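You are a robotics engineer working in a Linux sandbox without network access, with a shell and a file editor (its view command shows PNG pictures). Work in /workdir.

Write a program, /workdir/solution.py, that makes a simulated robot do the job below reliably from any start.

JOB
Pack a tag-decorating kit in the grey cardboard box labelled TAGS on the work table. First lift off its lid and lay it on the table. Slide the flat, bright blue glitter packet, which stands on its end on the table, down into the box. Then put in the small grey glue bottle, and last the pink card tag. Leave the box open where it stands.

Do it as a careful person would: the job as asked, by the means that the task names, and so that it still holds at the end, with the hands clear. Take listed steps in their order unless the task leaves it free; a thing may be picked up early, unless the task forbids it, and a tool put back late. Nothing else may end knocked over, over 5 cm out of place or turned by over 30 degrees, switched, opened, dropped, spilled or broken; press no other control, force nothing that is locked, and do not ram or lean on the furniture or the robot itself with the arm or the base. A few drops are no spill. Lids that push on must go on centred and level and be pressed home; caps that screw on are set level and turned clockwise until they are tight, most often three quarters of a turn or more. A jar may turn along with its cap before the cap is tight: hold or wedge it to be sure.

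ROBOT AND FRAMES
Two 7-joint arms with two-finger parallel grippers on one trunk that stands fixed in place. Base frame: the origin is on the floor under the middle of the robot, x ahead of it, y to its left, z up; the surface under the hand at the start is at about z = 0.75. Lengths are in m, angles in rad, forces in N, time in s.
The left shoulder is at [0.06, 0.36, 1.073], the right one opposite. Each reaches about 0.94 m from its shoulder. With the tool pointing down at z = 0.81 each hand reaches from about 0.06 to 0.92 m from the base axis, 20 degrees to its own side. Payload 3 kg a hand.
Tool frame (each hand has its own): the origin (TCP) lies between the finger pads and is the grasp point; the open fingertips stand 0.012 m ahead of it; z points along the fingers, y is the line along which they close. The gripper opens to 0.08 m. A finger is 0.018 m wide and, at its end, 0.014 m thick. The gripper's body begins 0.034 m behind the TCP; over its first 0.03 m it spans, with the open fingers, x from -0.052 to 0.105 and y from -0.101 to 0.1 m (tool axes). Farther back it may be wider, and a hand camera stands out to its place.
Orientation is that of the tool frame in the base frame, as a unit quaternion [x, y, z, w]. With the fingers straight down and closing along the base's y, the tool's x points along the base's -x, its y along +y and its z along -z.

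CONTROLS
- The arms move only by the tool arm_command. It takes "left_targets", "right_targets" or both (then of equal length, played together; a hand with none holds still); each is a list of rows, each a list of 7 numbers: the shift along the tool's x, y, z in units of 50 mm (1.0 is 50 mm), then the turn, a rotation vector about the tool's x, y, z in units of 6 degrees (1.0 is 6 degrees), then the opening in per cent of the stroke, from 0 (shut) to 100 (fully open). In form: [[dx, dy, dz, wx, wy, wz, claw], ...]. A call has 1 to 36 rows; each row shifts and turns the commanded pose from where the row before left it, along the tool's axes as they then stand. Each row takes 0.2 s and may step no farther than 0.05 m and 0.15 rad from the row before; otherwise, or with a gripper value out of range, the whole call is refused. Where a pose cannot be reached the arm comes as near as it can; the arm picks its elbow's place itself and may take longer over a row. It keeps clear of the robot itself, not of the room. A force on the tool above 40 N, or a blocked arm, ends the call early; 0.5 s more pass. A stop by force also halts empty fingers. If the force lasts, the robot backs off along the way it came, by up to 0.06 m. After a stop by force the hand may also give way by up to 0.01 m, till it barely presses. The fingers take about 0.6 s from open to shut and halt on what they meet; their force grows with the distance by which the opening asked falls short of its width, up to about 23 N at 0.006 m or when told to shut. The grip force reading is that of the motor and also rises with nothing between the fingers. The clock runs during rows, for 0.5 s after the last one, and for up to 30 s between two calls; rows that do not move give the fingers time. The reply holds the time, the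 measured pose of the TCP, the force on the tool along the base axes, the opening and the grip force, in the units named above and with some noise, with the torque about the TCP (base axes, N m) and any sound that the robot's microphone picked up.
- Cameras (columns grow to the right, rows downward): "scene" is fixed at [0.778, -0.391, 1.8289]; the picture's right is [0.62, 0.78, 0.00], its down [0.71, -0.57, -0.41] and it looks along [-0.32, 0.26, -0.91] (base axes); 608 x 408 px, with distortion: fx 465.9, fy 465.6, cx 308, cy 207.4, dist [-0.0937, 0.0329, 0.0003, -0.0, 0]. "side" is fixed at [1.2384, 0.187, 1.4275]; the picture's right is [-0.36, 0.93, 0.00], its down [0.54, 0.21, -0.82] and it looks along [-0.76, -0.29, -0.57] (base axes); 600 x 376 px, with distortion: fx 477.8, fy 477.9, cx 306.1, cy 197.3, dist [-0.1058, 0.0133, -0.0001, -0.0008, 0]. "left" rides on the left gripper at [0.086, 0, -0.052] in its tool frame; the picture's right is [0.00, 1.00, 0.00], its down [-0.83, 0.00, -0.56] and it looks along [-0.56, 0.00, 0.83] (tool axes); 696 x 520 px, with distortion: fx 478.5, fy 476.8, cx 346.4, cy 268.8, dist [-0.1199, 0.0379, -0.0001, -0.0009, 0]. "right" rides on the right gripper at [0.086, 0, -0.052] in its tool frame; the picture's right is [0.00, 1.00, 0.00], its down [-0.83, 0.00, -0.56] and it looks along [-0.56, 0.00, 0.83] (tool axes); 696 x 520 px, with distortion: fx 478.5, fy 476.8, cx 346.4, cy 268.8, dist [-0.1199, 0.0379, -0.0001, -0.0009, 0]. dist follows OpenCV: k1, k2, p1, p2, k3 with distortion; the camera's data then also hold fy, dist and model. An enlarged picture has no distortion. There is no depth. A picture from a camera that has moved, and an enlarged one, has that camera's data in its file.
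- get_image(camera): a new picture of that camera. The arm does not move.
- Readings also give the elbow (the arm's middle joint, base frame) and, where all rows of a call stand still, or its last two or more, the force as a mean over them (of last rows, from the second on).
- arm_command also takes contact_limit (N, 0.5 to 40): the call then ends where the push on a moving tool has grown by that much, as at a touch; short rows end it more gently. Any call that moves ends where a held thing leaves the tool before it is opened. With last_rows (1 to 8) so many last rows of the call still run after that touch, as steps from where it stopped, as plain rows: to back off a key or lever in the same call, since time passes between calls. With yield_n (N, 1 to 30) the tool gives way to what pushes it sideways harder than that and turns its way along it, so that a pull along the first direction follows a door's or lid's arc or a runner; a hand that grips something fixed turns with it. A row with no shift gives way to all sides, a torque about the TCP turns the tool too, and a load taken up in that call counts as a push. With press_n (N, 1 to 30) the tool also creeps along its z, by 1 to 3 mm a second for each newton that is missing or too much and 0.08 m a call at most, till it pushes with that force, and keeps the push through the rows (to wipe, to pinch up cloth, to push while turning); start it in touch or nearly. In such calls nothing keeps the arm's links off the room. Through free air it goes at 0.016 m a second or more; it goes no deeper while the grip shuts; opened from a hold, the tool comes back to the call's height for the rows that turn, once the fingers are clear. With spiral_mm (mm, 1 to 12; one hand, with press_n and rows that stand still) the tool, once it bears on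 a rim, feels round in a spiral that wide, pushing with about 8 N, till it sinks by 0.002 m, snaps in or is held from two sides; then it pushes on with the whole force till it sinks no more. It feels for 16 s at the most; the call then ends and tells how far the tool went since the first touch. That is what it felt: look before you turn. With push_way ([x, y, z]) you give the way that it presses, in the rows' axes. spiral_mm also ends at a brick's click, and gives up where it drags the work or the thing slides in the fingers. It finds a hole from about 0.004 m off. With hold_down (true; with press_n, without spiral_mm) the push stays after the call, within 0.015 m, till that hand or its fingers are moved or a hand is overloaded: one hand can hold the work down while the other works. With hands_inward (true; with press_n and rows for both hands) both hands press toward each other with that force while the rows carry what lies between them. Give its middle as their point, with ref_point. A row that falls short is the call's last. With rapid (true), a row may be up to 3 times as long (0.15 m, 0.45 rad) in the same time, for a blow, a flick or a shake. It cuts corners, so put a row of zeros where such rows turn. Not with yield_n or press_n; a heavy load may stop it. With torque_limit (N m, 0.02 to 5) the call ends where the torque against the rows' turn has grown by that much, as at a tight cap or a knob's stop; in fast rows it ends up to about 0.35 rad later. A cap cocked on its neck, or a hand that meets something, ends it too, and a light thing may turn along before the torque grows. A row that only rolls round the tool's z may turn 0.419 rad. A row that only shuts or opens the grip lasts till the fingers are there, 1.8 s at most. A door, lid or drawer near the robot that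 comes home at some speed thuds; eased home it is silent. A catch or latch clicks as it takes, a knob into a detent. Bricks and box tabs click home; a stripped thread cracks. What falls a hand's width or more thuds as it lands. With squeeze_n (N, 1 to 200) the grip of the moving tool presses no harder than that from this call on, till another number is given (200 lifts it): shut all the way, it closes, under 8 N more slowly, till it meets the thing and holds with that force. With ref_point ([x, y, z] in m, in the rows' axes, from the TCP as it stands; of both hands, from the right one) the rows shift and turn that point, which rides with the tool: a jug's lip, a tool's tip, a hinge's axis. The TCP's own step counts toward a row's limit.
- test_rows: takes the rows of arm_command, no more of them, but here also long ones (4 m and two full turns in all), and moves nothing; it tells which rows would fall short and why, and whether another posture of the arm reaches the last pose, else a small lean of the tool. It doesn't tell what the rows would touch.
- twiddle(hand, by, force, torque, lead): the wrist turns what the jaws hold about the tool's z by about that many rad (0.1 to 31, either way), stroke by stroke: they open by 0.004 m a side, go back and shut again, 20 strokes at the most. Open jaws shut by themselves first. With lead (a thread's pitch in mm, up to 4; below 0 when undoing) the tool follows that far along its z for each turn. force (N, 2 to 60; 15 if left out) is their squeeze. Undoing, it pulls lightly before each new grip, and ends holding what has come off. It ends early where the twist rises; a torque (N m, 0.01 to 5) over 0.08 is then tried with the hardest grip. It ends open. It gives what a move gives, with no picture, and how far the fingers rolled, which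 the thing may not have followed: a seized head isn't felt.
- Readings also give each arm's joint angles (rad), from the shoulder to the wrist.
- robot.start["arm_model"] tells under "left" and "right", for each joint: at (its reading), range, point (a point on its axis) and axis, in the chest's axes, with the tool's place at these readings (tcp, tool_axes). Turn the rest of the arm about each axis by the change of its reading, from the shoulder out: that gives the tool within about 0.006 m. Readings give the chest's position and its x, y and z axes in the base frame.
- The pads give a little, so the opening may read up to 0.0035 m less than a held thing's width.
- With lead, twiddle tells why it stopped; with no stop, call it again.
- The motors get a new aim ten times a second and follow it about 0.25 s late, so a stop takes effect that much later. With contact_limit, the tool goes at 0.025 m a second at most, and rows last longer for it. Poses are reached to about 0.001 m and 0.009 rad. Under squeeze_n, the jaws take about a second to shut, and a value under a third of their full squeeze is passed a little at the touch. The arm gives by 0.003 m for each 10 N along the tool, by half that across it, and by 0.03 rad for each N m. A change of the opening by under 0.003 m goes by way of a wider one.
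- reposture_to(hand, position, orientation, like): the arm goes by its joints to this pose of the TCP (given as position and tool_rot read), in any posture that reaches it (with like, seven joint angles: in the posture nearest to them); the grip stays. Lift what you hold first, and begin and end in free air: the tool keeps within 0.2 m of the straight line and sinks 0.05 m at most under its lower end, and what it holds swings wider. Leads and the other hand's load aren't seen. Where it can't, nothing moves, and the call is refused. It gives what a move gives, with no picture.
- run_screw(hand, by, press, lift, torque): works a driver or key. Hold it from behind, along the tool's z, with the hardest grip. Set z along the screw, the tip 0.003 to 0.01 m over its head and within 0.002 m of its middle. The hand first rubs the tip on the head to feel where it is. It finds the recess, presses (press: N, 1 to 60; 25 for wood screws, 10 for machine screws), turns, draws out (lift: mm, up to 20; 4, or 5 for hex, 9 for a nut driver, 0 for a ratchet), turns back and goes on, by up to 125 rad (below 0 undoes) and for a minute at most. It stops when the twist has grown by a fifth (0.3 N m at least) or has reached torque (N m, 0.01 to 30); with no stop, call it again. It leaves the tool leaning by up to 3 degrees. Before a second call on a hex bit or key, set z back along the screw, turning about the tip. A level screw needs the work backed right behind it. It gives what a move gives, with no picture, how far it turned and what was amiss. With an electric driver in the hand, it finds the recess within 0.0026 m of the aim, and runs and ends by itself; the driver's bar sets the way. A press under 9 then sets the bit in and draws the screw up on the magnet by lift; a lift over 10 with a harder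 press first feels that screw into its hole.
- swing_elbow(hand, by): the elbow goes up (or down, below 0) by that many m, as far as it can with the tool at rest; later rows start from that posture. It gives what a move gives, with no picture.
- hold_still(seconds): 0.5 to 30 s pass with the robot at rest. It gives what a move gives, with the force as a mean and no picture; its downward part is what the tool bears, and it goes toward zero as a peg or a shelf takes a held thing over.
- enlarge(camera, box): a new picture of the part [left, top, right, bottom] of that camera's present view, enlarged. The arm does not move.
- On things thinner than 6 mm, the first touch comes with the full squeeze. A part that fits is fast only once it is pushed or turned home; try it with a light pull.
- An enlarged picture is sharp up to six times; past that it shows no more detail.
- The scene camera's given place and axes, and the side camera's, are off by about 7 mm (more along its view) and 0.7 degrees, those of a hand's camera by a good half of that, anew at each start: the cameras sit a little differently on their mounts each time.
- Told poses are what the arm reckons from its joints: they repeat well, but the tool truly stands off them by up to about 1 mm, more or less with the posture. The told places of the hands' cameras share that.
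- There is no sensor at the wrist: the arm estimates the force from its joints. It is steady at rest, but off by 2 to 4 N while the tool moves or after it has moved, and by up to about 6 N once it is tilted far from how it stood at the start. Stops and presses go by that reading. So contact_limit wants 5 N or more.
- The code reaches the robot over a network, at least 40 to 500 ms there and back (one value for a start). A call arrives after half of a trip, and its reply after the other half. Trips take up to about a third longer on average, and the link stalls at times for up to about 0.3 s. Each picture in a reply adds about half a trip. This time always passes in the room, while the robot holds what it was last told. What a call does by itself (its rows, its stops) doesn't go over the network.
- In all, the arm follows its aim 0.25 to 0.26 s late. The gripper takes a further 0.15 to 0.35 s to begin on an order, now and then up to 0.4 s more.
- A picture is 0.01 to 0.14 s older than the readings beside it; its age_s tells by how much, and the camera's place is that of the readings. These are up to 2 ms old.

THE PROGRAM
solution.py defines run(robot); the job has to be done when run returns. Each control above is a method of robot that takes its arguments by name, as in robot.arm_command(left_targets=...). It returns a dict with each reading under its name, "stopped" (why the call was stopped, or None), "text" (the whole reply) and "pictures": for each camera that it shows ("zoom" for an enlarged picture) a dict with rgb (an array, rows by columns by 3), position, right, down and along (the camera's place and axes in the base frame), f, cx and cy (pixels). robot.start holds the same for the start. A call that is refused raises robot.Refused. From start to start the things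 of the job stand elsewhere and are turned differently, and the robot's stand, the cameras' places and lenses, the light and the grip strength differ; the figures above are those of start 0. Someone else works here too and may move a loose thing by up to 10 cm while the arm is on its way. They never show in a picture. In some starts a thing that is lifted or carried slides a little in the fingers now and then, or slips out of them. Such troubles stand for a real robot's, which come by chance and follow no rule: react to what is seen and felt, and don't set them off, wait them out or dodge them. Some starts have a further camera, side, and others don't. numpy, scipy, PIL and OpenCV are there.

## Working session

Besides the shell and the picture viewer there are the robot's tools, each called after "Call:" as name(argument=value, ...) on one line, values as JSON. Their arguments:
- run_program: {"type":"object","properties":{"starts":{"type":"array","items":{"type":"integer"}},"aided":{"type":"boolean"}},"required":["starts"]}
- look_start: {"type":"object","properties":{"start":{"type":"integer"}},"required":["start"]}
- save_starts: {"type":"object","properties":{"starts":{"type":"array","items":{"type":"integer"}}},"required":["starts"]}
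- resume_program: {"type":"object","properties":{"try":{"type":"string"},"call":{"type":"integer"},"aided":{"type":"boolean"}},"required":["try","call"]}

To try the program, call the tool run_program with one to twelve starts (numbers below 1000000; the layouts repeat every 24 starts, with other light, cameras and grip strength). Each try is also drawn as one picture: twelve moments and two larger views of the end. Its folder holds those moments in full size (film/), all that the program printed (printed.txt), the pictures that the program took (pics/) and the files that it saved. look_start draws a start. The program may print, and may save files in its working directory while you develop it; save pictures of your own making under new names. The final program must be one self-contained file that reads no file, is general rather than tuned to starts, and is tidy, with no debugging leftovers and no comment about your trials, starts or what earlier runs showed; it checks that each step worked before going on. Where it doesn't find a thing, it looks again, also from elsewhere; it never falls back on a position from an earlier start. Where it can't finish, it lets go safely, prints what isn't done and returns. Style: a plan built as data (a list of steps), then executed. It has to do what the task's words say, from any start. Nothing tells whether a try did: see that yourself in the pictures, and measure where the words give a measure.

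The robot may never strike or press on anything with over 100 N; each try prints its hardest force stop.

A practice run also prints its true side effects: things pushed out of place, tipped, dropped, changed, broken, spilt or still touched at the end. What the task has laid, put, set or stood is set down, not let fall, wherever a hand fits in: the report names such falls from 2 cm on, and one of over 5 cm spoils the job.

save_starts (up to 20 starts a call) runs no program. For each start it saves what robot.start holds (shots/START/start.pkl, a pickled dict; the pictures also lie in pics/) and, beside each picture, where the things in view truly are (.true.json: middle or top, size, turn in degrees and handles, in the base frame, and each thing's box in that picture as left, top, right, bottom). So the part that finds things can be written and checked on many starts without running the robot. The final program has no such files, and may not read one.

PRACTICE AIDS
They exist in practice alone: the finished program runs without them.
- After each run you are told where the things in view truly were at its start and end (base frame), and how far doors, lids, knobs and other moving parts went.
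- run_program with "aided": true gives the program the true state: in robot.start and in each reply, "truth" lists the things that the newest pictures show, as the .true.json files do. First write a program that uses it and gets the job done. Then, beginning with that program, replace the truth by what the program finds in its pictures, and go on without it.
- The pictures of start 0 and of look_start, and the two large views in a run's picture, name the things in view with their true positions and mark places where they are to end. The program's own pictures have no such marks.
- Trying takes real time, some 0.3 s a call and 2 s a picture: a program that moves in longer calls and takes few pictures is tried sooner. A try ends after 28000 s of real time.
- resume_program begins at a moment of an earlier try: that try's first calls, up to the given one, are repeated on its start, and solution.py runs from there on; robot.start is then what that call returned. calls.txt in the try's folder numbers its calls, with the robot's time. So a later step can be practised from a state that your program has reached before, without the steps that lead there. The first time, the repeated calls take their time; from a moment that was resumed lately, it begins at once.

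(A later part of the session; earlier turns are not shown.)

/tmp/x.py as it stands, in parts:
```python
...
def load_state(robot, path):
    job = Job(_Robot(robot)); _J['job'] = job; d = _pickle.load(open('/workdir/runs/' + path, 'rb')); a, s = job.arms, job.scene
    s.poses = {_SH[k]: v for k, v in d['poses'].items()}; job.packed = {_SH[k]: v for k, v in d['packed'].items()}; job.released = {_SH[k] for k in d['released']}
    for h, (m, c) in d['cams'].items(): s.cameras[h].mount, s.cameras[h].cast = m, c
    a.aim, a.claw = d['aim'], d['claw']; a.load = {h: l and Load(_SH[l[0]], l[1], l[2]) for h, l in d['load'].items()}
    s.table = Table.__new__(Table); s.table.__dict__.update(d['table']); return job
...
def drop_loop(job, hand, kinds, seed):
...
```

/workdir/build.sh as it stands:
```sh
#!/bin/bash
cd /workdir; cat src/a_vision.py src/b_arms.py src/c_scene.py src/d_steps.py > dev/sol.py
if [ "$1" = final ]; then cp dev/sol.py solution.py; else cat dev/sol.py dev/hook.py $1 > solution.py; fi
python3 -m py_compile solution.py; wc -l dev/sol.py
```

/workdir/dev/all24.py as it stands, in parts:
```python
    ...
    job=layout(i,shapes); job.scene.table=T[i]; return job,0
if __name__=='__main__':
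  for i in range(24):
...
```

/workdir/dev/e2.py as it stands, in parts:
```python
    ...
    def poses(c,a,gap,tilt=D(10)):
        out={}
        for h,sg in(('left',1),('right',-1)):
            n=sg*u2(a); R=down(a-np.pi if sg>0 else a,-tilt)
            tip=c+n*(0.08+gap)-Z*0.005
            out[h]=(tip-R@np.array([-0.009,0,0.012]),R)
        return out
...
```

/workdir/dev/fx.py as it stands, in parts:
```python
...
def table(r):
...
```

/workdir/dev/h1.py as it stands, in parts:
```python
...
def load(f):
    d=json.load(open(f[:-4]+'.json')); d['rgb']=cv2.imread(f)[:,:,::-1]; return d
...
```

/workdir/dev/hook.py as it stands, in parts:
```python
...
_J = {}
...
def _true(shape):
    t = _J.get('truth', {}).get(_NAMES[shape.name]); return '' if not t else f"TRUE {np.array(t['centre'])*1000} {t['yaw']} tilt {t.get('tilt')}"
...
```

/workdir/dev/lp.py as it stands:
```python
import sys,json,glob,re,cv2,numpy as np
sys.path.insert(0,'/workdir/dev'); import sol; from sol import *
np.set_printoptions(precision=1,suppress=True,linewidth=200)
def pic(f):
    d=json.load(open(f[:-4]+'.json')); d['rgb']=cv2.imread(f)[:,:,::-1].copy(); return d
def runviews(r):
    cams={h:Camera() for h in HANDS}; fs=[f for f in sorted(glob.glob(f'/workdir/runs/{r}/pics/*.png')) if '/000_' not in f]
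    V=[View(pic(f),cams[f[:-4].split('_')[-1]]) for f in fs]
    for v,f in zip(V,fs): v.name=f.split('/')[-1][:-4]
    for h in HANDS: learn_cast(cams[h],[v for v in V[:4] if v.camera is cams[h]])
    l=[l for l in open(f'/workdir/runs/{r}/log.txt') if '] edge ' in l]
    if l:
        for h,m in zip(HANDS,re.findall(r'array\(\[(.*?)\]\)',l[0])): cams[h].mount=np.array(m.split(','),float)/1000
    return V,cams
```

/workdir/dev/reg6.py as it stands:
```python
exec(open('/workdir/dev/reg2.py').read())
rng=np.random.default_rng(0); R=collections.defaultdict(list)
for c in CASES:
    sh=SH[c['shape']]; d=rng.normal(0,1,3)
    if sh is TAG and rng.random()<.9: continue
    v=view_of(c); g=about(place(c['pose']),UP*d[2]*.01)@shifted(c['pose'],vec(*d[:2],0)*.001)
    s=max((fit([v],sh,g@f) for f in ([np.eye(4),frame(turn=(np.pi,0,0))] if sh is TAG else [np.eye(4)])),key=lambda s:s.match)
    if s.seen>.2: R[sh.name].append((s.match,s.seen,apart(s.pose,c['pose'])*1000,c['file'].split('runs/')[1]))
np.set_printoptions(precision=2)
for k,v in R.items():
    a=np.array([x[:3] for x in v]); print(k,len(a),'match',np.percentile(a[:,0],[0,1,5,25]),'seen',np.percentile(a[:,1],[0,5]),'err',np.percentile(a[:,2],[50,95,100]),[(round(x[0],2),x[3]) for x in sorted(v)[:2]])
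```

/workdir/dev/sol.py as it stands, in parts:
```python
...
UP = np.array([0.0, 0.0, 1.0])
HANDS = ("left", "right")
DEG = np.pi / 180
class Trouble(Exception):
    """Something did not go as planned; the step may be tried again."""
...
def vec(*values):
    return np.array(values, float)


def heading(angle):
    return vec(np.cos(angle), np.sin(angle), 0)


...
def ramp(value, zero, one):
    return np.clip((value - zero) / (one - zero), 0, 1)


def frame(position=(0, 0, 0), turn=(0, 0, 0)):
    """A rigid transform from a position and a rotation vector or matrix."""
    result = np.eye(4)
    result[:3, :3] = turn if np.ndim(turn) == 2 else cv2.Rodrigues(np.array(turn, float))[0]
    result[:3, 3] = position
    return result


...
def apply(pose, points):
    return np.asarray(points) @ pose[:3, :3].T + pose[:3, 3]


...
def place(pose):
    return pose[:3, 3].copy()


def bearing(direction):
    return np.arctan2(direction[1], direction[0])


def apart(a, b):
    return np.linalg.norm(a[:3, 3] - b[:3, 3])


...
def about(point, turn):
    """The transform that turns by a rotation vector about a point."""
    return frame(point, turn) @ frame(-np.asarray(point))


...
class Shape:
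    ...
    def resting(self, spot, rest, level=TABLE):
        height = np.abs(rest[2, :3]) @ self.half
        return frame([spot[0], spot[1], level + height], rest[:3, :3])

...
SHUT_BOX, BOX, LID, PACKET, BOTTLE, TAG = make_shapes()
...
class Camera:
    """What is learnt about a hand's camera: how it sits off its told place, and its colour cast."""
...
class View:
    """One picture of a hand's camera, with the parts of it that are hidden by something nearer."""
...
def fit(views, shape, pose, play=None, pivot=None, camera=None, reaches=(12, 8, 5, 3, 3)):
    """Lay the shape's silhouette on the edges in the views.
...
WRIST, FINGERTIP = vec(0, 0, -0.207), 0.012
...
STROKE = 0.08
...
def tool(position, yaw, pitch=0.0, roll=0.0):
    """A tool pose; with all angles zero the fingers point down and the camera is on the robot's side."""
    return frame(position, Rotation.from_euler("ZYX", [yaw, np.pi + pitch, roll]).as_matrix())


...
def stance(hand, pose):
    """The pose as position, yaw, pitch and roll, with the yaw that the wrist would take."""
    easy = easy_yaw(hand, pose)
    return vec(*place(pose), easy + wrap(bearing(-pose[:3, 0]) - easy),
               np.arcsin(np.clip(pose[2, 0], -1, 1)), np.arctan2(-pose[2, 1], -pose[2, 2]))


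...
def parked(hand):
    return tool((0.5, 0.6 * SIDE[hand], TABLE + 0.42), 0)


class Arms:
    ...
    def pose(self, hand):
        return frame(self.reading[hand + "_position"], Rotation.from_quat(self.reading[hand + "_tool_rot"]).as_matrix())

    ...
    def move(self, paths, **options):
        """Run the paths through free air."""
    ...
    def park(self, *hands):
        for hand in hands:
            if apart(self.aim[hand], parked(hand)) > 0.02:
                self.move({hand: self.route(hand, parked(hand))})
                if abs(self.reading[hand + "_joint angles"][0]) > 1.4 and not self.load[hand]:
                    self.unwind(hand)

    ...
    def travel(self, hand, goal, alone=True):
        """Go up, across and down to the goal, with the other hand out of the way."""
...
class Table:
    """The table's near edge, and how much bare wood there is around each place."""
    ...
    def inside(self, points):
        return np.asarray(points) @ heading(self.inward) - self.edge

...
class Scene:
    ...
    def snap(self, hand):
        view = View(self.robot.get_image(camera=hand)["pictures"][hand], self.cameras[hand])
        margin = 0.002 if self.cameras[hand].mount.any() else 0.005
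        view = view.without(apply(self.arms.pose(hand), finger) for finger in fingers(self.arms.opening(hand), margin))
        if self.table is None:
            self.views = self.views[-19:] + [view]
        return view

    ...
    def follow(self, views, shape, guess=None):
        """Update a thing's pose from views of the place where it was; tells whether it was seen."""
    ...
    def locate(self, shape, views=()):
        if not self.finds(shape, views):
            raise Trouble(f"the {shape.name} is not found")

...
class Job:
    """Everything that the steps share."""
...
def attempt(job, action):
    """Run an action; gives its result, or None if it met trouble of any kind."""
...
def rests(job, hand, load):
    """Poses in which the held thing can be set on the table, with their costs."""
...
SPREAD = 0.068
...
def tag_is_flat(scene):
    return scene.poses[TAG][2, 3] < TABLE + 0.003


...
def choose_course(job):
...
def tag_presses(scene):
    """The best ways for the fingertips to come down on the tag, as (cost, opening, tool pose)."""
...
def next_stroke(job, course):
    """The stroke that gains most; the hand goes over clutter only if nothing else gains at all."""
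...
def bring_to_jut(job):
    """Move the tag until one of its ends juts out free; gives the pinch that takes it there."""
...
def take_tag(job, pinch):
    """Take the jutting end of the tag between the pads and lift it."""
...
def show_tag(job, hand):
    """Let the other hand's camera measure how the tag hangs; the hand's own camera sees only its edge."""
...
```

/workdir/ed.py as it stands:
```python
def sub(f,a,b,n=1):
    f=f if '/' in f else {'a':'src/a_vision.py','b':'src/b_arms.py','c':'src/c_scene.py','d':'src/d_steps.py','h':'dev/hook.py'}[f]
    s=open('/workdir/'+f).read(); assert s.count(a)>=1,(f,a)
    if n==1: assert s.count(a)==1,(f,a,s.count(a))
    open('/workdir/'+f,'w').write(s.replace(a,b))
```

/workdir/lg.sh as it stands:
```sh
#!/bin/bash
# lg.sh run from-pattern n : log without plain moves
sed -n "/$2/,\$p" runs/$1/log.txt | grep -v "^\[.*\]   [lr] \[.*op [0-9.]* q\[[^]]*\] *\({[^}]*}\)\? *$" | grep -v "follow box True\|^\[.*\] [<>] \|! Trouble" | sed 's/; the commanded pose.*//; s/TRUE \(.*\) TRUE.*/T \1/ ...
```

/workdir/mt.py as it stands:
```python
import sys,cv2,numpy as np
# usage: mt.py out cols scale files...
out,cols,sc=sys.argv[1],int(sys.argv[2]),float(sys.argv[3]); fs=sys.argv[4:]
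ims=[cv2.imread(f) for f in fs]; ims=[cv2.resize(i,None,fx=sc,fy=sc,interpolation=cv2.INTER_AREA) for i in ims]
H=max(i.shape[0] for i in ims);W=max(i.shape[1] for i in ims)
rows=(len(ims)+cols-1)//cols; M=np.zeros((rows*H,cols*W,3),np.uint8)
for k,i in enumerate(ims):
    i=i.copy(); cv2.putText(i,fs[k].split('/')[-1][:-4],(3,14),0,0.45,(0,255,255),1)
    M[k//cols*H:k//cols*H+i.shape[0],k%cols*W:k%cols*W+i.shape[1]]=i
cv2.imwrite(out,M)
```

```bash
cd /workdir && python3 - <<'E'
from ed import sub
sub('a','''                                      * ramp(red, 0.54, 0.46)),
}
FADED = {"blue": "grey", "grey": "dull"}  # what a face turns to at a grazing view, where it mirrors the table
''','''                                      * ramp(red, 0.54, 0.46)),
    "blush": lambda red, blue, light: ramp(light, 5.15, 5.25) * ramp(red, 0.03, 0.08) * ramp(abs(blue), 0.18, 0.12),
}
FADED = {"blue": "grey", "grey": "dull", "pink": "blush"}  # what a face turns to at a grazing view or in glare
''')
sub('d','''    arms.claw[hand] = STROKE
    arms.travel(hand, entry)
    arms.move({hand: [above, hover]}, step=0.03)
    if not scene.follow([scene.snap(hand)], TAG) or apart(before, scene.poses[TAG]) > 0.008:
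        arms.move({hand: [above, entry]})
        raise Trouble("the tag is no longer where it was")
''','''    arms.claw[hand] = STROKE
    for confirmed in (False, True):
        arms.travel(hand, entry)
        arms.move({hand: [above, hover]}, step=0.03)
        if (scene.follow([scene.snap(hand)], TAG) or confirmed) and apart(before, scene.poses[TAG]) < 0.008:
            break
        arms.move({hand: [above, entry]})
        scene.locate(TAG)
        if confirmed or apart(before, scene.poses[TAG]) > 0.008:
            raise Trouble("the tag is no longer where it was")
''')
E
./build.sh; cat > /tmp/t.py <<'E'
exec(open('/workdir/dev/lp.py').read())
import pickle
d=pickle.load(open('/workdir/runs/035_start160/state_074.pkl','rb')); cam=Camera(); cam.mount,cam.cast=d['cams']['right']
f=sorted(glob.glob('/workdir/runs/043_start160/pics/*right.png'))[-1]; v=View(pic(f),cam)
pose=TAG.resting((.431,.1),frame(turn=UP*90*DEG)@TAG.rests[0])
for p in (pose, pose@frame(turn=(np.pi,0,0))):
    s=fit([v],TAG,p); print(s.match,s.seen,place(s.pose)*1000)
E
python3 /tmp/t.py; python3 dev/reg6.py; grep -n "follow card" runs/043_start160/log.txt | tail -4; cat dev/tagdrop.py dev/t_x.py dev/state.py
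```

```text
1947 dev/sol.py
0.9357142857142857 1.0 [431.5  99.9 750.4]
0.7642857142857142 1.0 [431.4  99.8 750.4]
shut box 117 match [0.83 0.85 0.89 0.96] seen [0.38 0.49] err [0.35 1.28 1.95] [(np.float64(0.83), '028_start148/pics/048_right.png'), (np.float64(0.85), '033_start166/pics/048_right.png')]
glitter packet 153 match [0.81 0.83 0.93 1.  ] seen [0.94 1.  ] err [0.05 0.11 2.37] [(np.float64(0.81), '032_start155/pics/075_right.png'), (np.float64(0.81), '032_start155/pics/037_right.png')]
glue bottle 172 match [0.62 0.63 0.67 0.96] seen [0.5  0.78] err [0.07 0.61 3.22] [(np.float64(0.62), '033_start164/pics/127_right.png'), (np.float64(0.62), '033_start164/pics/188_right.png')]
lid 40 match [0.97 0.98 1.   1.  ] seen [1. 1.] err [0.05 0.12 0.15] [(np.float64(0.97), '033_start162/pics/071_left.png'), (np.float64(0.99), '028_start148/pics/072_left.png')]
box 278 match [0.66 0.81 0.84 0.98] seen [0.46 0.67] err [0.05 0.25 1.55] [(np.float64(0.66), '027_start125/pics/135_right.png'), (np.float64(0.79), '027_start123/pics/220_right.png')]
card tag 38 match [0.99 0.99 1.   1.  ] seen [0.67 0.7 ] err [0.06 0.11 0.13] [(np.float64(0.99), '032_start157/pics/168_left.png'), (np.float64(1.0), '028_start147/pics/269_left.png')]
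74:[1024.7 c64] follow card tag True m1.00 s1.00 [434.5  99.4 750.4] x90.1 up-0.0 moved 2.9 TRUE [435. 100. 750.] -90.0 tilt 0
79:[1034.0 c67] follow card tag True m1.00 s0.80 [434.9  99.1 750.4] x90.0 up-0.0 moved 0.5 TRUE [435. 100. 750.] -90.0 tilt 0
84:[1041.4 c72] follow card tag True m1.00 s1.00 [431.   99.9 750.4] x90.1 up-0.0 moved 0.7 TRUE [432. 101. 750.] -90.0 tilt 0
90:[1055.2 c77] follow card tag False m0.60 s0.88 [431.   99.9 750.4] x90.1 up-0.0 moved 0.0 TRUE [432. 101. 750.] -90.0 tilt 0

def drop_tag(job, hand, kind, rng):
    arms, scene = job.arms, job.scene; box, lid = scene.poses[BOX], scene.poses[LID]
    for _ in range(200):
        if kind == 'rim':
            s = rng.choice([-1, 1]); way = bearing(s * box[:3, 1]) + rng.uniform(-.5, .5)
            foot = apply(box, (job.packed[PACKET][0, 3], -s * rng.uniform(0.0, 0.025), 0)); foot[2] = 0.872; lean = 32
        elif kind == 'wall':
            k = rng.integers(4); n = box[:3, :3] @ heading(k * np.pi / 2); t = np.cross(UP, n)
            foot = place(box) + n * (BOX.half[k % 2] + rng.uniform(.025, .085)) + t * rng.uniform(-1, 1) * BOX.half[1 - k % 2] * .7; foot[2] = 0.80
            way = bearing(-n) + rng.uniform(-.4, .4); lean = 12
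        elif kind == 'lid':
            way = rng.uniform(0, 7); foot = place(lid) - 0.05 * heading(way) + rng.uniform(-.02, .02, 3); foot[2] = 0.79; lean = 25
        elif kind == 'lidedge':
            k = rng.integers(4); n = lid[:3, :3] @ heading(k * np.pi / 2)
            foot = place(lid) + n * (LID.half[k % 2] + rng.uniform(.03, .08)); foot[2] = 0.77; way = bearing(-n) + rng.uniform(-.4, .4); lean = 20
        elif kind == 'near':
            k = rng.integers(4); n = box[:3, :3] @ heading(k * np.pi / 2); t = np.cross(UP, n) * rng.choice([-1, 1])
            foot = place(box) + n * (BOX.half[k % 2] + rng.uniform(.031, .045)) - t * rng.uniform(0.02, .08); foot[2] = 0.82; way = bearing(t); lean = 15
        opts = []
        for s in (-1, 1):
            p = tool((0, 0, 0), way + s * np.pi / 2, 0, 0)
            p = frame(turn=np.cross(UP, heading(way)) * lean * DEG) @ p
            p = shifted(p, foot - apply(p, (0, 0, 0.1)))
            bad = kind != 'rim' and scene.gap(np.vstack([apply(shifted(p, UP * h), np.vstack([hand_points(0.03), apply(frame((0, 0, .05)), shell(TAG.half))])) for h in (0, .03, .06, .1)]), TAG) < 0.006
            opts.append((strain(hand, p) + 9 * bad, p))
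        c, p = min(opts, key=lambda o: o[0])
        if c < 1.8 and scene.table.inside(foot) > .03 and scene.table.room(foot[None])[0] > .03: break
    else:
        _say('NO DROP', kind); return False
    arms.travel(hand, p); arms.load[hand] = None; arms.grip(hand, 0.03); arms.shift(hand, 0.1 * UP, step=0.02)
    scene.snap(hand); _say('FORCED DROP', kind, _true(TAG)); print('drop', kind, _true(TAG)); return True
def drop_loop(job, hand, kinds, seed):
    rng = np.random.default_rng(seed)
    def again(job):
        job.scene.locate(TAG); p = bring_to_jut(job); take_tag(job, p); show_tag(job, p.hand); return p.hand
    for kind in kinds:
        if not drop_tag(job, hand, kind, rng): continue
        for n in range(3):
            hand = attempt(job, again)
            if hand: break
            attempt(job, free_hands)
        print('  recovered' if hand else '  LOST', n, _J['n'], _true(TAG), 'lid', _true(LID))
        if not hand: return
    return hand

def run(robot):
    job = load_state(robot, '035_start160/state_074.pkl'); arms, scene = job.arms, job.scene
    for h in HANDS: arms.aim[h] = arms.pose(h); arms.load[h] = None
    arms.park(*HANDS)
    scene.poses.pop(TAG, None)
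    def again(job):
        job.scene.locate(TAG); p = bring_to_jut(job); take_tag(job, p); show_tag(job, p.hand); return p.hand
    hand = attempt(job, again); print(hand, _J['n'], _true(TAG), _true(LID))
    if hand: drop_loop(job, hand, ['lidedge', 'lid', 'lidedge'], 5)

# saved states (development only)
import re as _re
_SH = {s.name: s for s in (SHUT_BOX, BOX, LID, PACKET, BOTTLE, TAG)}
def save_state(job, name=None):
    a, s = job.arms, job.scene
    d = dict(poses={k.name: v for k, v in s.poses.items()}, packed={k.name: v for k, v in job.packed.items()}, released=[k.name for k in job.released],
             cams={h: (c.mount, c.cast) for h, c in s.cameras.items()}, aim=a.aim, claw=a.claw,
             load={h: l and (l.shape.name, l.pose, l.width) for h, l in a.load.items()}, table={k: (v.astype('f4') if isinstance(v, np.ndarray) else v) for k, v in s.table.__dict__.items()})
    _pickle.dump(d, open(name or f"state_{_J['n']:03d}.pkl", 'wb')); _say('STATE saved')
def load_state(robot, path):
    job = Job(_Robot(robot)); _J['job'] = job; d = _pickle.load(open('/workdir/runs/' + path, 'rb')); a, s = job.arms, job.scene
    s.poses = {_SH[k]: v for k, v in d['poses'].items()}; job.packed = {_SH[k]: v for k, v in d['packed'].items()}; job.released = {_SH[k] for k in d['released']}
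    for h, (m, c) in d['cams'].items(): s.cameras[h].mount, s.cameras[h].cast = m, c
    a.aim, a.claw = d['aim'], d['claw']; a.load = {h: l and Load(_SH[l[0]], l[1], l[2]) for h, l in d['load'].items()}
    s.table = Table.__new__(Table); s.table.__dict__.update(d['table']); return job
def rebuild(robot, run, inside=(PACKET, BOTTLE), known=(TAG,)):
    job = Job(_Robot(robot)); _J['job'] = job; s = job.scene
    for h in HANDS: job.arms.send({h: [overhead(h, job.arms.aim[h])]})
    job.arms.park(*HANDS)
    l = [l for l in open(f'/workdir/runs/{run}/log.txt') if '] edge ' in l][0]
    for h, m in zip(HANDS, _re.findall(r'array\(\[(.*?)\]\)', l)): s.cameras[h].mount = np.array(m.split(','), float) / 1000
    views = s.sweep(SWEEPS[0]) + s.sweep(SWEEPS[1])
    for c in s.cameras.values(): learn_cast(c, [v for v in views if v.camera is c])
    def tp(shape, tip=(0, 0, 0)):
        t = _J['truth'][_NAMES[shape.name]]; return frame(t['centre'], frame(turn=UP * t['yaw'] * DEG)[:3, :3] @ frame(turn=tip)[:3, :3])
    s.poses = {BOX: tp(BOX), LID: tp(LID)}; s.poses[BOX][2, 3] = TABLE + BOX.half[2]
    for sh in inside: job.packed[sh] = inverse(s.poses[BOX]) @ tp(sh); job.released.add(sh)
    bodies = [apply(p, cuboid(sh.half + 0.008)) for sh, p in s.obstacles()] + [apply(frame(place(tp(sh))), cuboid(vec(0.06, 0.06, 0.045))) for sh in (BOTTLE, TAG)]
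    s.table = Table(views, bodies); s.views.clear()
    _say('edge', s.table.edge, np.degrees(s.table.inward), [(c.mount*1000).round(1) for c in s.cameras.values()])
    for sh in (BOX, LID): s.inspect(sh, s.poses[sh])
    for sh in known: s.locate(sh, views)
    return job
```

```bash
cd /workdir && cat > dev/t_x.py <<'E'

def run(robot):
    job = load_state(robot, '035_start160/state_074.pkl')
    drop_loop(job, 'right', ['lidedge', 'wall', 'near', 'wall', 'lidedge', 'wall'], 11)
E
cat dev/state.py dev/tagdrop.py dev/t_x.py > /tmp/x.py; ./build.sh /tmp/x.py
```

```text
1947 dev/sol.py
```

Call:
resume_program(try="035_start160", call=199, aided=true)

```text
start 160: the program ran to its end; ended at 685 s after 113 calls; force stops 0; side effects: none; picture: runs/044_start160/film.png
truly, at the start (base frame, m): grey tag box lid middle [0.533, -0.196, 0.882], turned 47.0 degrees; work table top [0.83, 0.0, 0.75], turned -90.0 degrees; blue glitter pack middle [0.476, -0.373, 0.806], turned 90.0 degrees; small glue bottle middle [0.652, 0.157, 0.792], turned 147.0 degrees; pink card tag middle [0.659, 0.347, 0.75], turned -17.0 degrees; grey tag box middle [0.533, -0.196, 0.82], turned 47.0 degrees; wooden paste brush middle [0.75, 0.21, 0.758], turned -88.0 degrees
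truly, at the end (base frame, m): grey tag box lid middle [0.507, 0.362, 0.761], turned 60.0 degrees; work table top [0.83, 0.0, 0.75], turned -90.0 degrees; blue glitter pack middle [0.546, -0.18, 0.81], turned 138.0 degrees; grey box top [0.532, -0.197, 0.754], turned 48.0 degrees; small glue bottle middle [0.497, -0.209, 0.796], turned 128.0 degrees; pink card tag middle [0.604, -0.229, 0.75], turned -41.0 degrees; grey tag box middle [0.532, -0.197, 0.82], turned 48.0 degrees; green paint dish middle [0.85, -0.15, 0.762], turned -90.0 degrees; beige card tag middle [0.75, -0.44, 0.75], turned -90.0 degrees; red flat brush middle [0.764, -0.01, 0.758], turned -86.0 degrees; black glass paperweight middle [0.91, -0.334, 0.787], turned -90.0 degrees; cream cover board middle [0.852, -0.013, 0.754], turned -87.0 degrees; teal card tag middle [0.858, -0.442, 0.75], turned -87.0 degrees; blue glued book block middle [0.553, 0.66, 0.786], turned 3.0 degrees; rust glued book block middle [0.55, 0.66, 0.762], turned 0.0 degrees; punch lever middle [0.786, -0.6, 0.844], turned to -0.0 degrees (shut 0.0, open 13.0)
truly, parts that move: punch lever turns from 0 (shut) to 13 (open) degrees: -0 at the start, -0 to -0 on the way, -0 at the end; left table drawer slides from 0 (shut) to 320 (open) mm: 0 at the start, 0 to 0 on the way, 0 at the end
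drop wall TRUE [482. 102. 750.] -87.0 tilt 0
Trouble: stopped in row 11 (right hand): the held thing left the tool; the commanded pose is now the measured one
  recovered 1 91 TRUE [ 534. -197.  988.] -180.0 tilt 90 lid TRUE [507. 362. 761.] 60.0 tilt 0
drop near TRUE [ 604. -229.  750.] -41.0 tilt 180
Trouble: the tag cannot be slid from where it is
Trouble: the tag cannot be slid from where it is
Trouble: the tag cannot be slid from where it is
  LOST 2 113 TRUE [ 604. -229.  750.] -41.0 tilt 180 lid TRUE [507. 362. 761.] 60.0 tilt 0
```

```bash
cd /workdir && ./lg.sh 044_start160 "" 70; ls runs/044_start160/pics | tail -5
```

```text
354_right.png
358_right.json
358_right.png
361_right.json
361_right.pngsed: -e expression #1, char 0: no previous regular expression
```

```bash
cd /workdir && ./lg.sh 044_start160 "." 70; python3 mt.py pics/a.png 2 0.8 $(ls runs/044_start160/pics/*.png | tail -2)
```

```text
[ 421.7 c0] NO DROP lidedge
[ 431.3 c5] FORCED DROP wall TRUE [482. 102. 750.] -87.0 tilt 0
[ 449.6 c14] follow card tag True m1.00 s1.00 [480.8 101.7 750.4] x93.0 up0.0 moved 2.1 TRUE [482. 102. 750.] -87.0 tilt 0
[ 466.3 c19] follow card tag True m1.00 s0.80 [481.6 101.  750.4] x93.1 up-0.0 moved 1.1 TRUE [482. 102. 750.] -87.0 tilt 0
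[ 469.6 c21]   l [493.7 102.  763. ] [3.4 0.  0.3] err [0.  0.  7.2] 0.3 F [-1.3  0.9  1.8] op 0.0157 q[ 0.4  0.1 -0.2] {'contact_limit': 5} stopped in row 4 (left hand):
[ 475.6 c24] follow card tag True m1.00 s1.00 [436.4  98.6 750.4] x92.5 up-0.0 moved 4.4 TRUE [437.  99. 750.] -87.0 tilt 0
[ 485.3 c27] follow card tag True m1.00 s0.80 [436.7  98.  750.4] x92.5 up-0.0 moved 0.6 TRUE [437.  99. 750.] -87.0 tilt 0
[ 488.6 c29]   l [449.2  98.7 763. ] [ 2.5  0.1 -0.1] err [0.2 0.1 6.6] 0.2 F [-1.3  0.9  1.9] op 0.0157 q[ 0.5  0.1 -0.2] {'contact_limit': 5} stopped in row 5 (left han
[ 492.7 c32] follow card tag True m1.00 s1.00 [429.8  98.4 750.4] x92.7 up-0.0 moved 0.7 TRUE [431.  99. 750.] -87.0 tilt 0
[ 506.5 c37] follow card tag True m1.00 s0.88 [430.7  98.2 750.4] x93.3 up-0.0 moved 0.9 TRUE [431.  99. 750.] -87.0 tilt 0
[ 515.8 c41]   r [387.1  96.9 763. ] [93.   0.1 56.5] err [ 0.6  0.5 -0.7] 0.6 F [-2.7 -1.2  2.2] op 0.0076 q[ 1.1  0.  -1.8]  stopped in row 3 (right hand): the held thi
[ 526.2 c46]   r [473.5 100.5 964.2] [92.7  0.1 29.2] err [ -6.3  -0.2 -65.8] 29.2 F [-0.3 -2.2  0.9] op 0.0 q[ 0.8  0.1 -0.8]  stopped in row 11 (right hand): the held t
[ 526.2 c46] TROUBLE stopped in row 11 (right hand): the held thing left the tool
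[ 543.6 c55] follow card tag True m1.00 s1.00 [544.  103.5 750.4] x92.4 up-0.0 moved 1.7 TRUE [546. 104. 750.] -87.0 tilt 0
[ 562.0 c60] follow card tag True m1.00 s0.88 [544.9 102.9 750.4] x93.0 up-0.0 moved 1.0 TRUE [546. 104. 750.] -87.0 tilt 0
[ 565.2 c62]   r [544.7 102.6 763.5] [93.1  0.  -0. ] err [-1.1 -0.3  6.8] 0.2 F [ 0.6 -2.  -0.3] op 0.068 q[ 0.8 -0.   0. ] {'contact_limit': 5} stopped in row 4 (right 
[ 572.0 c65] follow card tag True m1.00 s1.00 [479.  100.7 750.4] x92.8 up-0.0 moved 0.6 TRUE [480. 102. 750.] -88.0 tilt 0
[ 589.9 c69] follow card tag True m1.00 s0.78 [479.5 100.7 750.4] x92.2 up-0.0 moved 0.5 TRUE [480. 102. 750.] -88.0 tilt 0
[ 593.2 c71]   l [491.7 101.5 763.1] [ 1.8 -0.3  0. ] err [-0.5  0.5  5.7] 0.3 F [-0.3  2.2  1. ] op 0.0165 q[ 0.4  0.1 -0.2] {'contact_limit': 5} stopped in row 5 (left 
[ 599.2 c74] follow card tag True m1.00 s1.00 [433.6  98.5 750.4] x93.4 up-0.0 moved 1.9 TRUE [434.  99. 750.] -87.0 tilt 0
[ 612.6 c79] follow card tag True m1.00 s0.89 [434.1  98.4 750.4] x94.0 up-0.0 moved 0.5 TRUE [434.  99. 750.] -87.0 tilt 0
[ 624.1 c84]   r [391.7  95.9 778.9] [93.3 -0.2 56.1] err [ 0.6 -0.1  0.2] 0.2 F [-2.9 -5.1  5.3] op 0.0034 q[ 1.2 -0.1 -1.8]  stopped in row 4 (right hand): the held thi
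[ 642.2 c91] load card tag True m0.89 s0.89 in hand [-0.1  0.  51.7] lean [ 0. -0.] world [ 532.5 -196.7  988.4] TRUE [ 534. -197.  988.] -180.0 tilt 90
[ 658.1 c97] FORCED DROP near TRUE [ 604. -229.  750.] -41.0 tilt 180
[ 674.6 c106] follow card tag True m1.00 s0.71 [ 602.9 -229.1  750.4] x-41.0 up-0.0 moved 1.6 TRUE [ 604. -229.  750.] -41.0 tilt 180
[ 674.6 c107] TROUBLE the tag cannot be slid from where it is
[ 679.2 c109] follow card tag True m0.92 s0.86 [ 602.9 -228.9  750.4] x-41.0 up-0.0 moved 0.2 TRUE [ 604. -229.  750.] -41.0 tilt 180
[ 679.2 c110] TROUBLE the tag cannot be slid from where it is
[ 683.0 c112] follow card tag True m0.94 s0.85 [ 602.9 -228.9  750.4] x-41.1 up-0.0 moved 0.0 TRUE [ 604. -229.  750.] -41.0 tilt 180
[ 683.0 c113] TROUBLE the tag cannot be slid from where it is
```

View /workdir/pics/a.png

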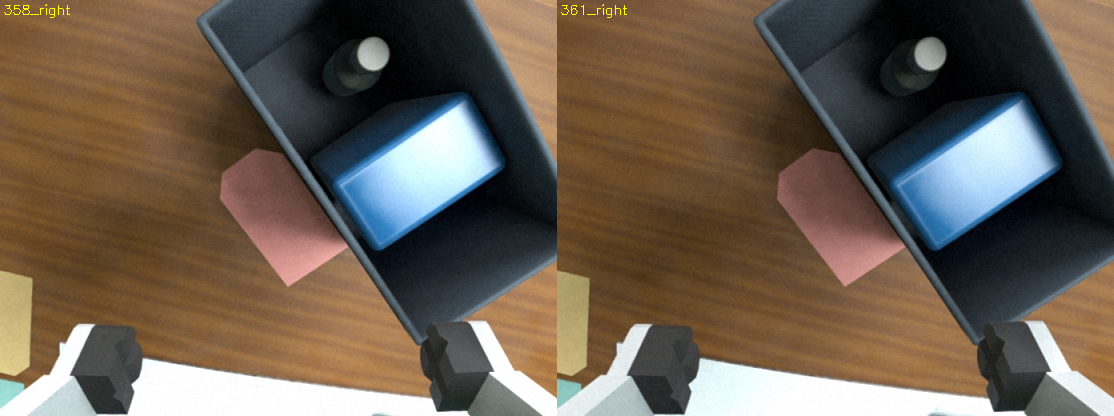

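```bash
cd /workdir && cat > dev/t_near.py <<'E'
import sys,pickle,types,time
sys.path.insert(0,'/workdir/dev'); import sol; from sol import *
np.set_printoptions(precision=3,suppress=True,linewidth=200)
SH={s.name:s for s in (SHUT_BOX,BOX,LID,PACKET,BOTTLE,TAG)}
def mk(path='035_start160/state_074.pkl'):
    d=pickle.load(open('/workdir/runs/'+path,'rb'))
    st={}
    for h in HANDS:
        p=parked(h); st[h+'_position']=place(p); st[h+'_tool_rot']=Rotation.from_matrix(p[:3,:3]).as_quat(); st[h+'_joint angles']=[0]*7
    job=Job(types.SimpleNamespace(start=st)); s=job.scene
    s.poses={SH[k]:v for k,v in d['poses'].items()}; job.packed={SH[k]:v for k,v in d['packed'].items()}
    s.table=Table.__new__(Table); s.table.__dict__.update(d['table'])
    job.arms.can_follow=lambda p:True; job.arms.park=lambda *h:None
    return job
if __name__=='__main__':
    job=mk(); s=job.scene; box=s.poses[BOX]
    bad=0;n=0
    for k in range(4):
      for gap in (0.0,0.005,0.015):
        for t in (-0.5,0,0.5):
          for tw in (0,90):
            nn=box[:3,:3]@heading(k*np.pi/2); tt=np.cross(UP,nn)
            spot=place(box)+nn*(BOX.half[k%2]+gap+(0.028 if tw==0 else 0.05))+tt*t*BOX.half[1-k%2]
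            s.poses[TAG]=TAG.resting(spot,frame(turn=UP*(bearing(nn)+tw*DEG))@TAG.rests[0])
            if s.table.inside(spot)<0.02: continue
            t0=time.time(); pr=tag_presses(s); n+=1
            try:
                st=next_stroke(job,choose_course(job)); r=f"{st.hand} pitch {np.degrees(stance(st.hand,st.press)[4]):.0f} op {st.opening} shift {st.shift*1000}"
            except Trouble as e: r=str(e); bad+=1
            if gap==0 or 'pitch 0' not in r.replace('-0','0'): print(k,gap,t,tw,len(pr),r,f'{time.time()-t0:.1f}')
    print(bad,n)
E
timeout 550 python3 dev/t_near.py
```

```text
0 0.0 -0.5 0 0 the tag cannot be slid from where it is 2.7
0 0.0 -0.5 90 29 left pitch -0 op 0.0 shift [10.353 38.637  0.   ] 2.3
0 0.0 0 0 0 the tag cannot be slid from where it is 2.5
0 0.0 0 90 24 left pitch -0 op 0.0 shift [20.    34.641  0.   ] 2.1
0 0.0 0.5 0 0 the tag cannot be slid from where it is 2.7
0 0.0 0.5 90 29 left pitch -0 op 0.0 shift [28.284 28.284  0.   ] 2.1
0 0.005 -0.5 0 0 the tag cannot be slid from where it is 2.5
0 0.005 0 0 0 the tag cannot be slid from where it is 2.6
0 0.005 0.5 0 0 the tag cannot be slid from where it is 2.5
1 0.0 -0.5 0 0 the tag cannot be slid from where it is 2.5
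1 0.0 -0.5 90 25 left pitch -0 op 0.0 shift [-28.284  28.284   0.   ] 2.1
1 0.0 0 0 0 the tag cannot be slid from where it is 2.4
1 0.0 0 90 24 left pitch -0 op 0.0 shift [-10.353  38.637   0.   ] 2.1
1 0.0 0.5 0 0 the tag cannot be slid from where it is 2.5
1 0.0 0.5 90 14 left pitch -0 op 0.0 shift [ 0. 80.  0.] 2.1
1 0.005 -0.5 0 0 the tag cannot be slid from where it is 2.5
1 0.005 0 0 0 the tag cannot be slid from where it is 2.6
1 0.005 0.5 0 0 the tag cannot be slid from where it is 2.6
2 0.0 -0.5 0 0 the tag cannot be slid from where it is 2.6
2 0.0 -0.5 90 12 right pitch -0 op 0.0 shift [ -0. -80.   0.] 2.1
2 0.0 0 0 0 the tag cannot be slid from where it is 2.6
2 0.0 0 90 20 right pitch -0 op 0.0 shift [-10.353 -38.637   0.   ] 2.1
2 0.0 0.5 0 0 the tag cannot be slid from where it is 2.5
2 0.0 0.5 90 29 right pitch -0 op 0.0 shift [-10.353 -38.637   0.   ] 2.2
2 0.005 -0.5 0 0 the tag cannot be slid from where it is 2.6
2 0.005 0 0 0 the tag cannot be slid from where it is 2.4
2 0.005 0.5 0 0 the tag cannot be slid from where it is 2.5
3 0.0 -0.5 0 0 the tag cannot be slid from where it is 2.5
3 0.0 -0.5 90 25 right pitch -0 op 0.0 shift [ 28.284 -28.284   0.   ] 2.0
3 0.0 0 0 0 the tag cannot be slid from where it is 2.3
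3 0.0 0 90 24 right pitch -0 op 0.0 shift [ 28.284 -28.284   0.   ] 2.0
3 0.0 0.5 0 0 the tag cannot be slid from where it is 2.4
3 0.0 0.5 90 25 right pitch -0 op 0.016 shift [ 20.    -34.641   0.   ] 2.0
3 0.005 -0.5 0 0 the tag cannot be slid from where it is 2.3
3 0.005 0 0 0 the tag cannot be slid from where it is 2.3
3 0.005 0.5 0 0 the tag cannot be slid from where it is 2.1
24 69
```

```bash
cd /workdir && python3 - <<'E'
from ed import sub
sub('d','''    presses = [(0, SPREAD, tool(place(tag) + FINGERTIP * UP, yaw)) for yaw in yaws[[3, 9]] if tag_is_flat(scene)]
    for across, along, yaw in itertools.product((0, -0.018, 0.018), vec(0, -12, 12, -22, 22, -36, 36) / 1000, yaws):
        spot, outlying = apply(tag, (across, 0, along)), across or abs(along) > 0.03
        if scene.table.inside(spot) > 0.008:
            cost = 5 * abs(along) + 20 * abs(across) + 100 * (spot[2] - tag[2, 3]) + 0.1 * abs(np.sin(yaw - axis))
            presses.append((0.1 + cost, 0.0 if outlying else 0.016, tool(spot + FINGERTIP * UP, yaw)))
''','''    stances = [(yaw, 0) for yaw in yaws] + list(itertools.product(yaws[-4:], (-WALL_LEAN, WALL_LEAN)))
    presses = [(0, SPREAD, touching(place(tag), yaw)) for yaw in yaws[[3, 9]] if tag_is_flat(scene)]
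    for across, along in itertools.product((0, -0.018, 0.018), vec(0, -12, 12, -22, 22, -36, 36) / 1000):
        spot, outlying = apply(tag, (across, 0, along)), across or abs(along) > 0.03
        cost = 0.1 + 5 * abs(along) + 20 * abs(across) + 100 * (spot[2] - tag[2, 3])
        presses += [(cost + 0.1 * abs(np.sin(yaw - axis)) + 3 * abs(pitch), 0.0 if outlying else 0.016,
                     touching(spot, yaw, pitch)) for yaw, pitch in stances if scene.table.inside(spot) > 0.008]
''')
sub('d','''def tag_presses(scene):''','''def touching(spot, yaw, pitch=0.0):
    """The tool pose that sets the fingertips, or the lower edge of leaning ones, on a spot."""
    return tool(spot, yaw, pitch) @ frame((0.009 * np.sign(pitch), 0, -FINGERTIP))


def tag_presses(scene):''')
sub('d','''SPREAD = 0.068
''','''SPREAD = 0.068
WALL_LEAN = 15 * DEG  # how far a hand leans away from the box to reach a tag that lies along its wall
''')
sub('d','''press = about(edge, np.cross(way, UP) * DEG) @ tool(edge + FINGERTIP * UP, bearing(way) + quarter * np.pi / 2)''','''press = about(edge, np.cross(way, UP) * DEG) @ touching(edge, bearing(way) + quarter * np.pi / 2)''')
E
./build.sh; python3 - <<'E'
import sys; sys.path.insert(0,'dev')
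from sol import *
for p in (-15,15):
    t=touching(vec(0,0,0),0,p*DEG); print(apply(t,[(x,0,FINGERTIP) for x in (-.009,.009)]).round(4))
E
timeout 550 python3 dev/t_near.py
```

```text
1954 dev/sol.py
[[0.0174 0.     0.0047]
 [0.     0.     0.    ]]
[[ 0.      0.      0.    ]
 [-0.0174  0.      0.0047]]
0 0.0 -0.5 0 0 the tag cannot be slid from where it is 2.5
0 0.0 -0.5 90 41 left pitch -0 op 0.0 shift [10.353 38.637  0.   ] 2.2
0 0.0 0 0 0 the tag cannot be slid from where it is 2.7
0 0.0 0 90 36 left pitch -0 op 0.0 shift [20.    34.641  0.   ] 2.3
0 0.0 0.5 0 0 the tag cannot be slid from where it is 2.5
0 0.0 0.5 90 41 left pitch -0 op 0.0 shift [28.284 28.284  0.   ] 2.3
0 0.005 -0.5 0 0 the tag cannot be slid from where it is 2.7
0 0.005 0 0 0 the tag cannot be slid from where it is 2.7
0 0.005 0.5 0 0 the tag cannot be slid from where it is 2.7
1 0.0 -0.5 0 0 the tag cannot be slid from where it is 2.7
1 0.0 -0.5 90 37 left pitch -0 op 0.0 shift [-28.284  28.284   0.   ] 2.3
1 0.0 0 0 0 the tag cannot be slid from where it is 2.7
1 0.0 0 90 36 left pitch -0 op 0.0 shift [-10.353  38.637   0.   ] 2.3
1 0.0 0.5 0 0 the tag cannot be slid from where it is 2.6
1 0.0 0.5 90 21 left pitch -0 op 0.0 shift [ 0. 80.  0.] 2.3
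1 0.005 -0.5 0 0 the tag cannot be slid from where it is 2.7
1 0.005 0 0 0 the tag cannot be slid from where it is 2.5
1 0.005 0.5 0 0 the tag cannot be slid from where it is 2.7
2 0.0 -0.5 0 0 the tag cannot be slid from where it is 2.9
2 0.0 -0.5 90 18 right pitch -0 op 0.0 shift [ -0. -80.   0.] 2.2
2 0.0 0 0 0 the tag cannot be slid from where it is 2.6
2 0.0 0 90 30 right pitch -0 op 0.0 shift [-10.353 -38.637   0.   ] 2.3
2 0.0 0.5 0 0 the tag cannot be slid from where it is 2.5
2 0.0 0.5 90 41 right pitch -0 op 0.0 shift [-10.353 -38.637   0.   ] 2.1
2 0.005 -0.5 0 0 the tag cannot be slid from where it is 2.6
2 0.005 0 0 0 the tag cannot be slid from where it is 2.7
2 0.005 0.5 0 0 the tag cannot be slid from where it is 2.7
3 0.0 -0.5 0 0 the tag cannot be slid from where it is 2.6
3 0.0 -0.5 90 37 right pitch -0 op 0.0 shift [ 28.284 -28.284   0.   ] 2.3
3 0.0 0 0 0 the tag cannot be slid from where it is 2.6
3 0.0 0 90 36 right pitch -0 op 0.0 shift [ 28.284 -28.284   0.   ] 2.1
3 0.0 0.5 0 0 the tag cannot be slid from where it is 2.2
3 0.0 0.5 90 37 right pitch -0 op 0.016 shift [ 20.    -34.641   0.   ] 1.9
3 0.005 -0.5 0 0 the tag cannot be slid from where it is 2.5
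3 0.005 0 0 0 the tag cannot be slid from where it is 2.6
3 0.005 0.5 0 0 the tag cannot be slid from where it is 2.7
24 69
```

```bash
cd /workdir && python3 - <<'E'
from ed import sub
sub('d','WALL_LEAN = 15 * DEG','WALL_LEAN = 28 * DEG')
sub('d','+ 3 * abs(pitch), 0.0 if','+ 2 * abs(pitch), 0.0 if')
E
./build.sh;  timeout 550 python3 dev/t_near.py | grep -v "pitch -0"
```

```text
1954 dev/sol.py
0 0.0 -0.5 0 7 left pitch -28 op 0.0 shift [10.353 38.637  0.   ] 2.2
0 0.0 0 0 7 left pitch -28 op 0.0 shift [28.284 28.284  0.   ] 2.2
0 0.0 0.5 0 7 left pitch -28 op 0.0 shift [20.    34.641  0.   ] 2.0
0 0.005 -0.5 0 7 left pitch -28 op 0.0 shift [10.353 38.637  0.   ] 2.2
0 0.005 0 0 7 left pitch -28 op 0.0 shift [28.284 28.284  0.   ] 2.1
0 0.005 0.5 0 7 left pitch -28 op 0.0 shift [20.    34.641  0.   ] 2.1
1 0.0 -0.5 0 7 left pitch -28 op 0.0 shift [-40.     69.282   0.   ] 2.1
1 0.0 0 0 7 left pitch -28 op 0.0 shift [-28.284  28.284   0.   ] 2.1
1 0.0 0.5 0 7 left pitch -28 op 0.0 shift [-20.706  77.274   0.   ] 2.1
1 0.005 -0.5 0 7 left pitch -28 op 0.0 shift [-28.284  28.284   0.   ] 2.0
1 0.005 0 0 7 left pitch -28 op 0.0 shift [-20.     34.641   0.   ] 2.1
1 0.005 0.5 0 6 left pitch -28 op 0.0 shift [ 0. 80.  0.] 2.1
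2 0.0 -0.5 0 6 right pitch -28 op 0.0 shift [ -0. -80.   0.] 2.1
2 0.0 0 0 7 right pitch -28 op 0.0 shift [-20.706 -77.274   0.   ] 2.1
2 0.0 0.5 0 7 right pitch -28 op 0.0 shift [-20.    -34.641   0.   ] 2.0
2 0.005 -0.5 0 5 right pitch -28 op 0.0 shift [ -0. -80.   0.] 2.0
2 0.005 0 0 7 right pitch -28 op 0.0 shift [-10.353 -38.637   0.   ] 1.9
2 0.005 0.5 0 7 right pitch -28 op 0.0 shift [-20.    -34.641   0.   ] 2.1
3 0.0 -0.5 0 7 right pitch -28 op 0.0 shift [ 34.641 -20.      0.   ] 2.1
3 0.0 0 0 7 right pitch -28 op 0.0 shift [ 28.284 -28.284   0.   ] 2.1
3 0.0 0.5 0 7 right pitch -28 op 0.0 shift [ 34.641 -20.      0.   ] 2.1
3 0.005 -0.5 0 7 right pitch -28 op 0.0 shift [ 34.641 -20.      0.   ] 2.0
3 0.005 0 0 7 right pitch -28 op 0.0 shift [ 28.284 -28.284   0.   ] 2.1
3 0.005 0.5 0 7 right pitch -28 op 0.0 shift [ 34.641 -20.      0.   ] 2.2
0 69
```

```bash
cd /workdir && python3 - <<'E'
from ed import sub
sub('d','widen=stroke.widen, press_n=10)','widen=stroke.widen, press_n=10, push_way=list(-press[2, :3]))')
E
tail -8 runs/044_start160/calls.txt | cut -c1-150
cat > dev/t_x.py <<'E'

def run(robot):
    job = load_state(robot, '035_start160/state_074.pkl'); arms, scene = job.arms, job.scene
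    for h in HANDS: arms.aim[h] = arms.pose(h); arms.load[h] = None
    arms.park(*HANDS)
    scene.poses.pop(TAG, None)
    def again(job):
        job.scene.locate(TAG); p = bring_to_jut(job); take_tag(job, p); show_tag(job, p.hand); return p.hand
    hand = attempt(job, again); print(hand, _J['n'], _true(TAG), _true(LID))
    if hand: drop_loop(job, hand, ['wall', 'near', 'wall'], 12)
E
cat dev/state.py dev/tagdrop.py dev/t_x.py > /tmp/x.py; ./build.sh /tmp/x.py; awk 'length>120' dev/sol.py
```

```text
305 674.7 s get_image
306 676.4 s test_rows
307 679.2 s arm_command
308 679.3 s get_image
309 680.9 s test_rows
310 683.0 s arm_command
311 683.1 s get_image
312 684.5 s test_rows
1954 dev/sol.py
```

Call:
resume_program(try="044_start160", call=305, aided=true)

```text
start 160: the program ran to its end; ended at 1708 s after 398 calls; force stops 3, the hardest at 45 N; side effects: tag pink is still touched; picture: runs/045_start160/film.png
truly, at the start (base frame, m): grey tag box lid middle [0.533, -0.196, 0.882], turned 47.0 degrees; work table top [0.83, 0.0, 0.75], turned -90.0 degrees; blue glitter pack middle [0.476, -0.373, 0.806], turned 90.0 degrees; small glue bottle middle [0.652, 0.157, 0.792], turned 147.0 degrees; pink card tag middle [0.659, 0.347, 0.75], turned -17.0 degrees; grey tag box middle [0.533, -0.196, 0.82], turned 47.0 degrees; wooden paste brush middle [0.75, 0.21, 0.758], turned -88.0 degrees
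truly, at the end (base frame, m): grey tag box lid middle [0.507, 0.362, 0.761], turned 60.0 degrees; work table top [0.83, 0.0, 0.75], turned -90.0 degrees; blue glitter pack middle [0.548, -0.168, 0.81], turned 134.0 degrees; grey box top [0.534, -0.184, 0.754], turned 44.0 degrees; small glue bottle middle [0.497, -0.194, 0.796], turned 124.0 degrees; pink card tag middle [0.531, -0.198, 0.977], turned 180.0 degrees; grey tag box middle [0.534, -0.184, 0.82], turned 44.0 degrees; red flat brush middle [0.764, -0.01, 0.758], turned -86.0 degrees; green paint dish middle [0.85, -0.15, 0.762], turned -90.0 degrees; beige card tag middle [0.75, -0.44, 0.75], turned -90.0 degrees
truly, parts that move: punch lever turns from 0 (shut) to 13 (open) degrees: -0 at the start, -0 to -0 on the way, -0 at the end; rust orange flap turns from 0 (shut) to 180 (open) degrees: 0 at the start, 0 to 0 on the way, 0 at the end; green fold-out flap turns from 0 (shut) to 180 (open) degrees: 0 at the start, 0 to 0 on the way, 0 at the end; left table drawer slides from 0 (shut) to 320 (open) mm: 0 at the start, 0 to 0 on the way, 0 at the end; pink and orange flap turns from 0 (shut) to 180 (open) degrees: 0 at the start, 0 to 0 on the way, 0 at the end; red orange flap turns from 0 (shut) to 180 (open) degrees: 0 at the start, 0 to 0 on the way, 0 at the end; right table drawer slides from 0 (shut) to 320 (open) mm: 0 at the start, 0 to 0 on the way, 0 at the end
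right 70 TRUE [ 531. -198.  982.] 180.0 tilt 90 TRUE [507. 362. 761.] 60.0 tilt 0
drop wall TRUE [ 478. -316.  750.] -45.0 tilt 180
  recovered 0 202 TRUE [ 531. -198.  988.] 180.0 tilt 90 lid TRUE [507. 362. 761.] 60.0 tilt 0
drop near TRUE [ 450. -276.  750.] -132.0 tilt 180
  recovered 0 329 TRUE [ 532. -197.  988.] 180.0 tilt 90 lid TRUE [507. 362. 761.] 60.0 tilt 0
drop wall TRUE [ 452. -137.  750.] -175.0 tilt 0
  recovered 0 398 TRUE [ 531. -198.  977.] 180.0 tilt 90 lid TRUE [507. 362. 761.] 60.0 tilt 0
```

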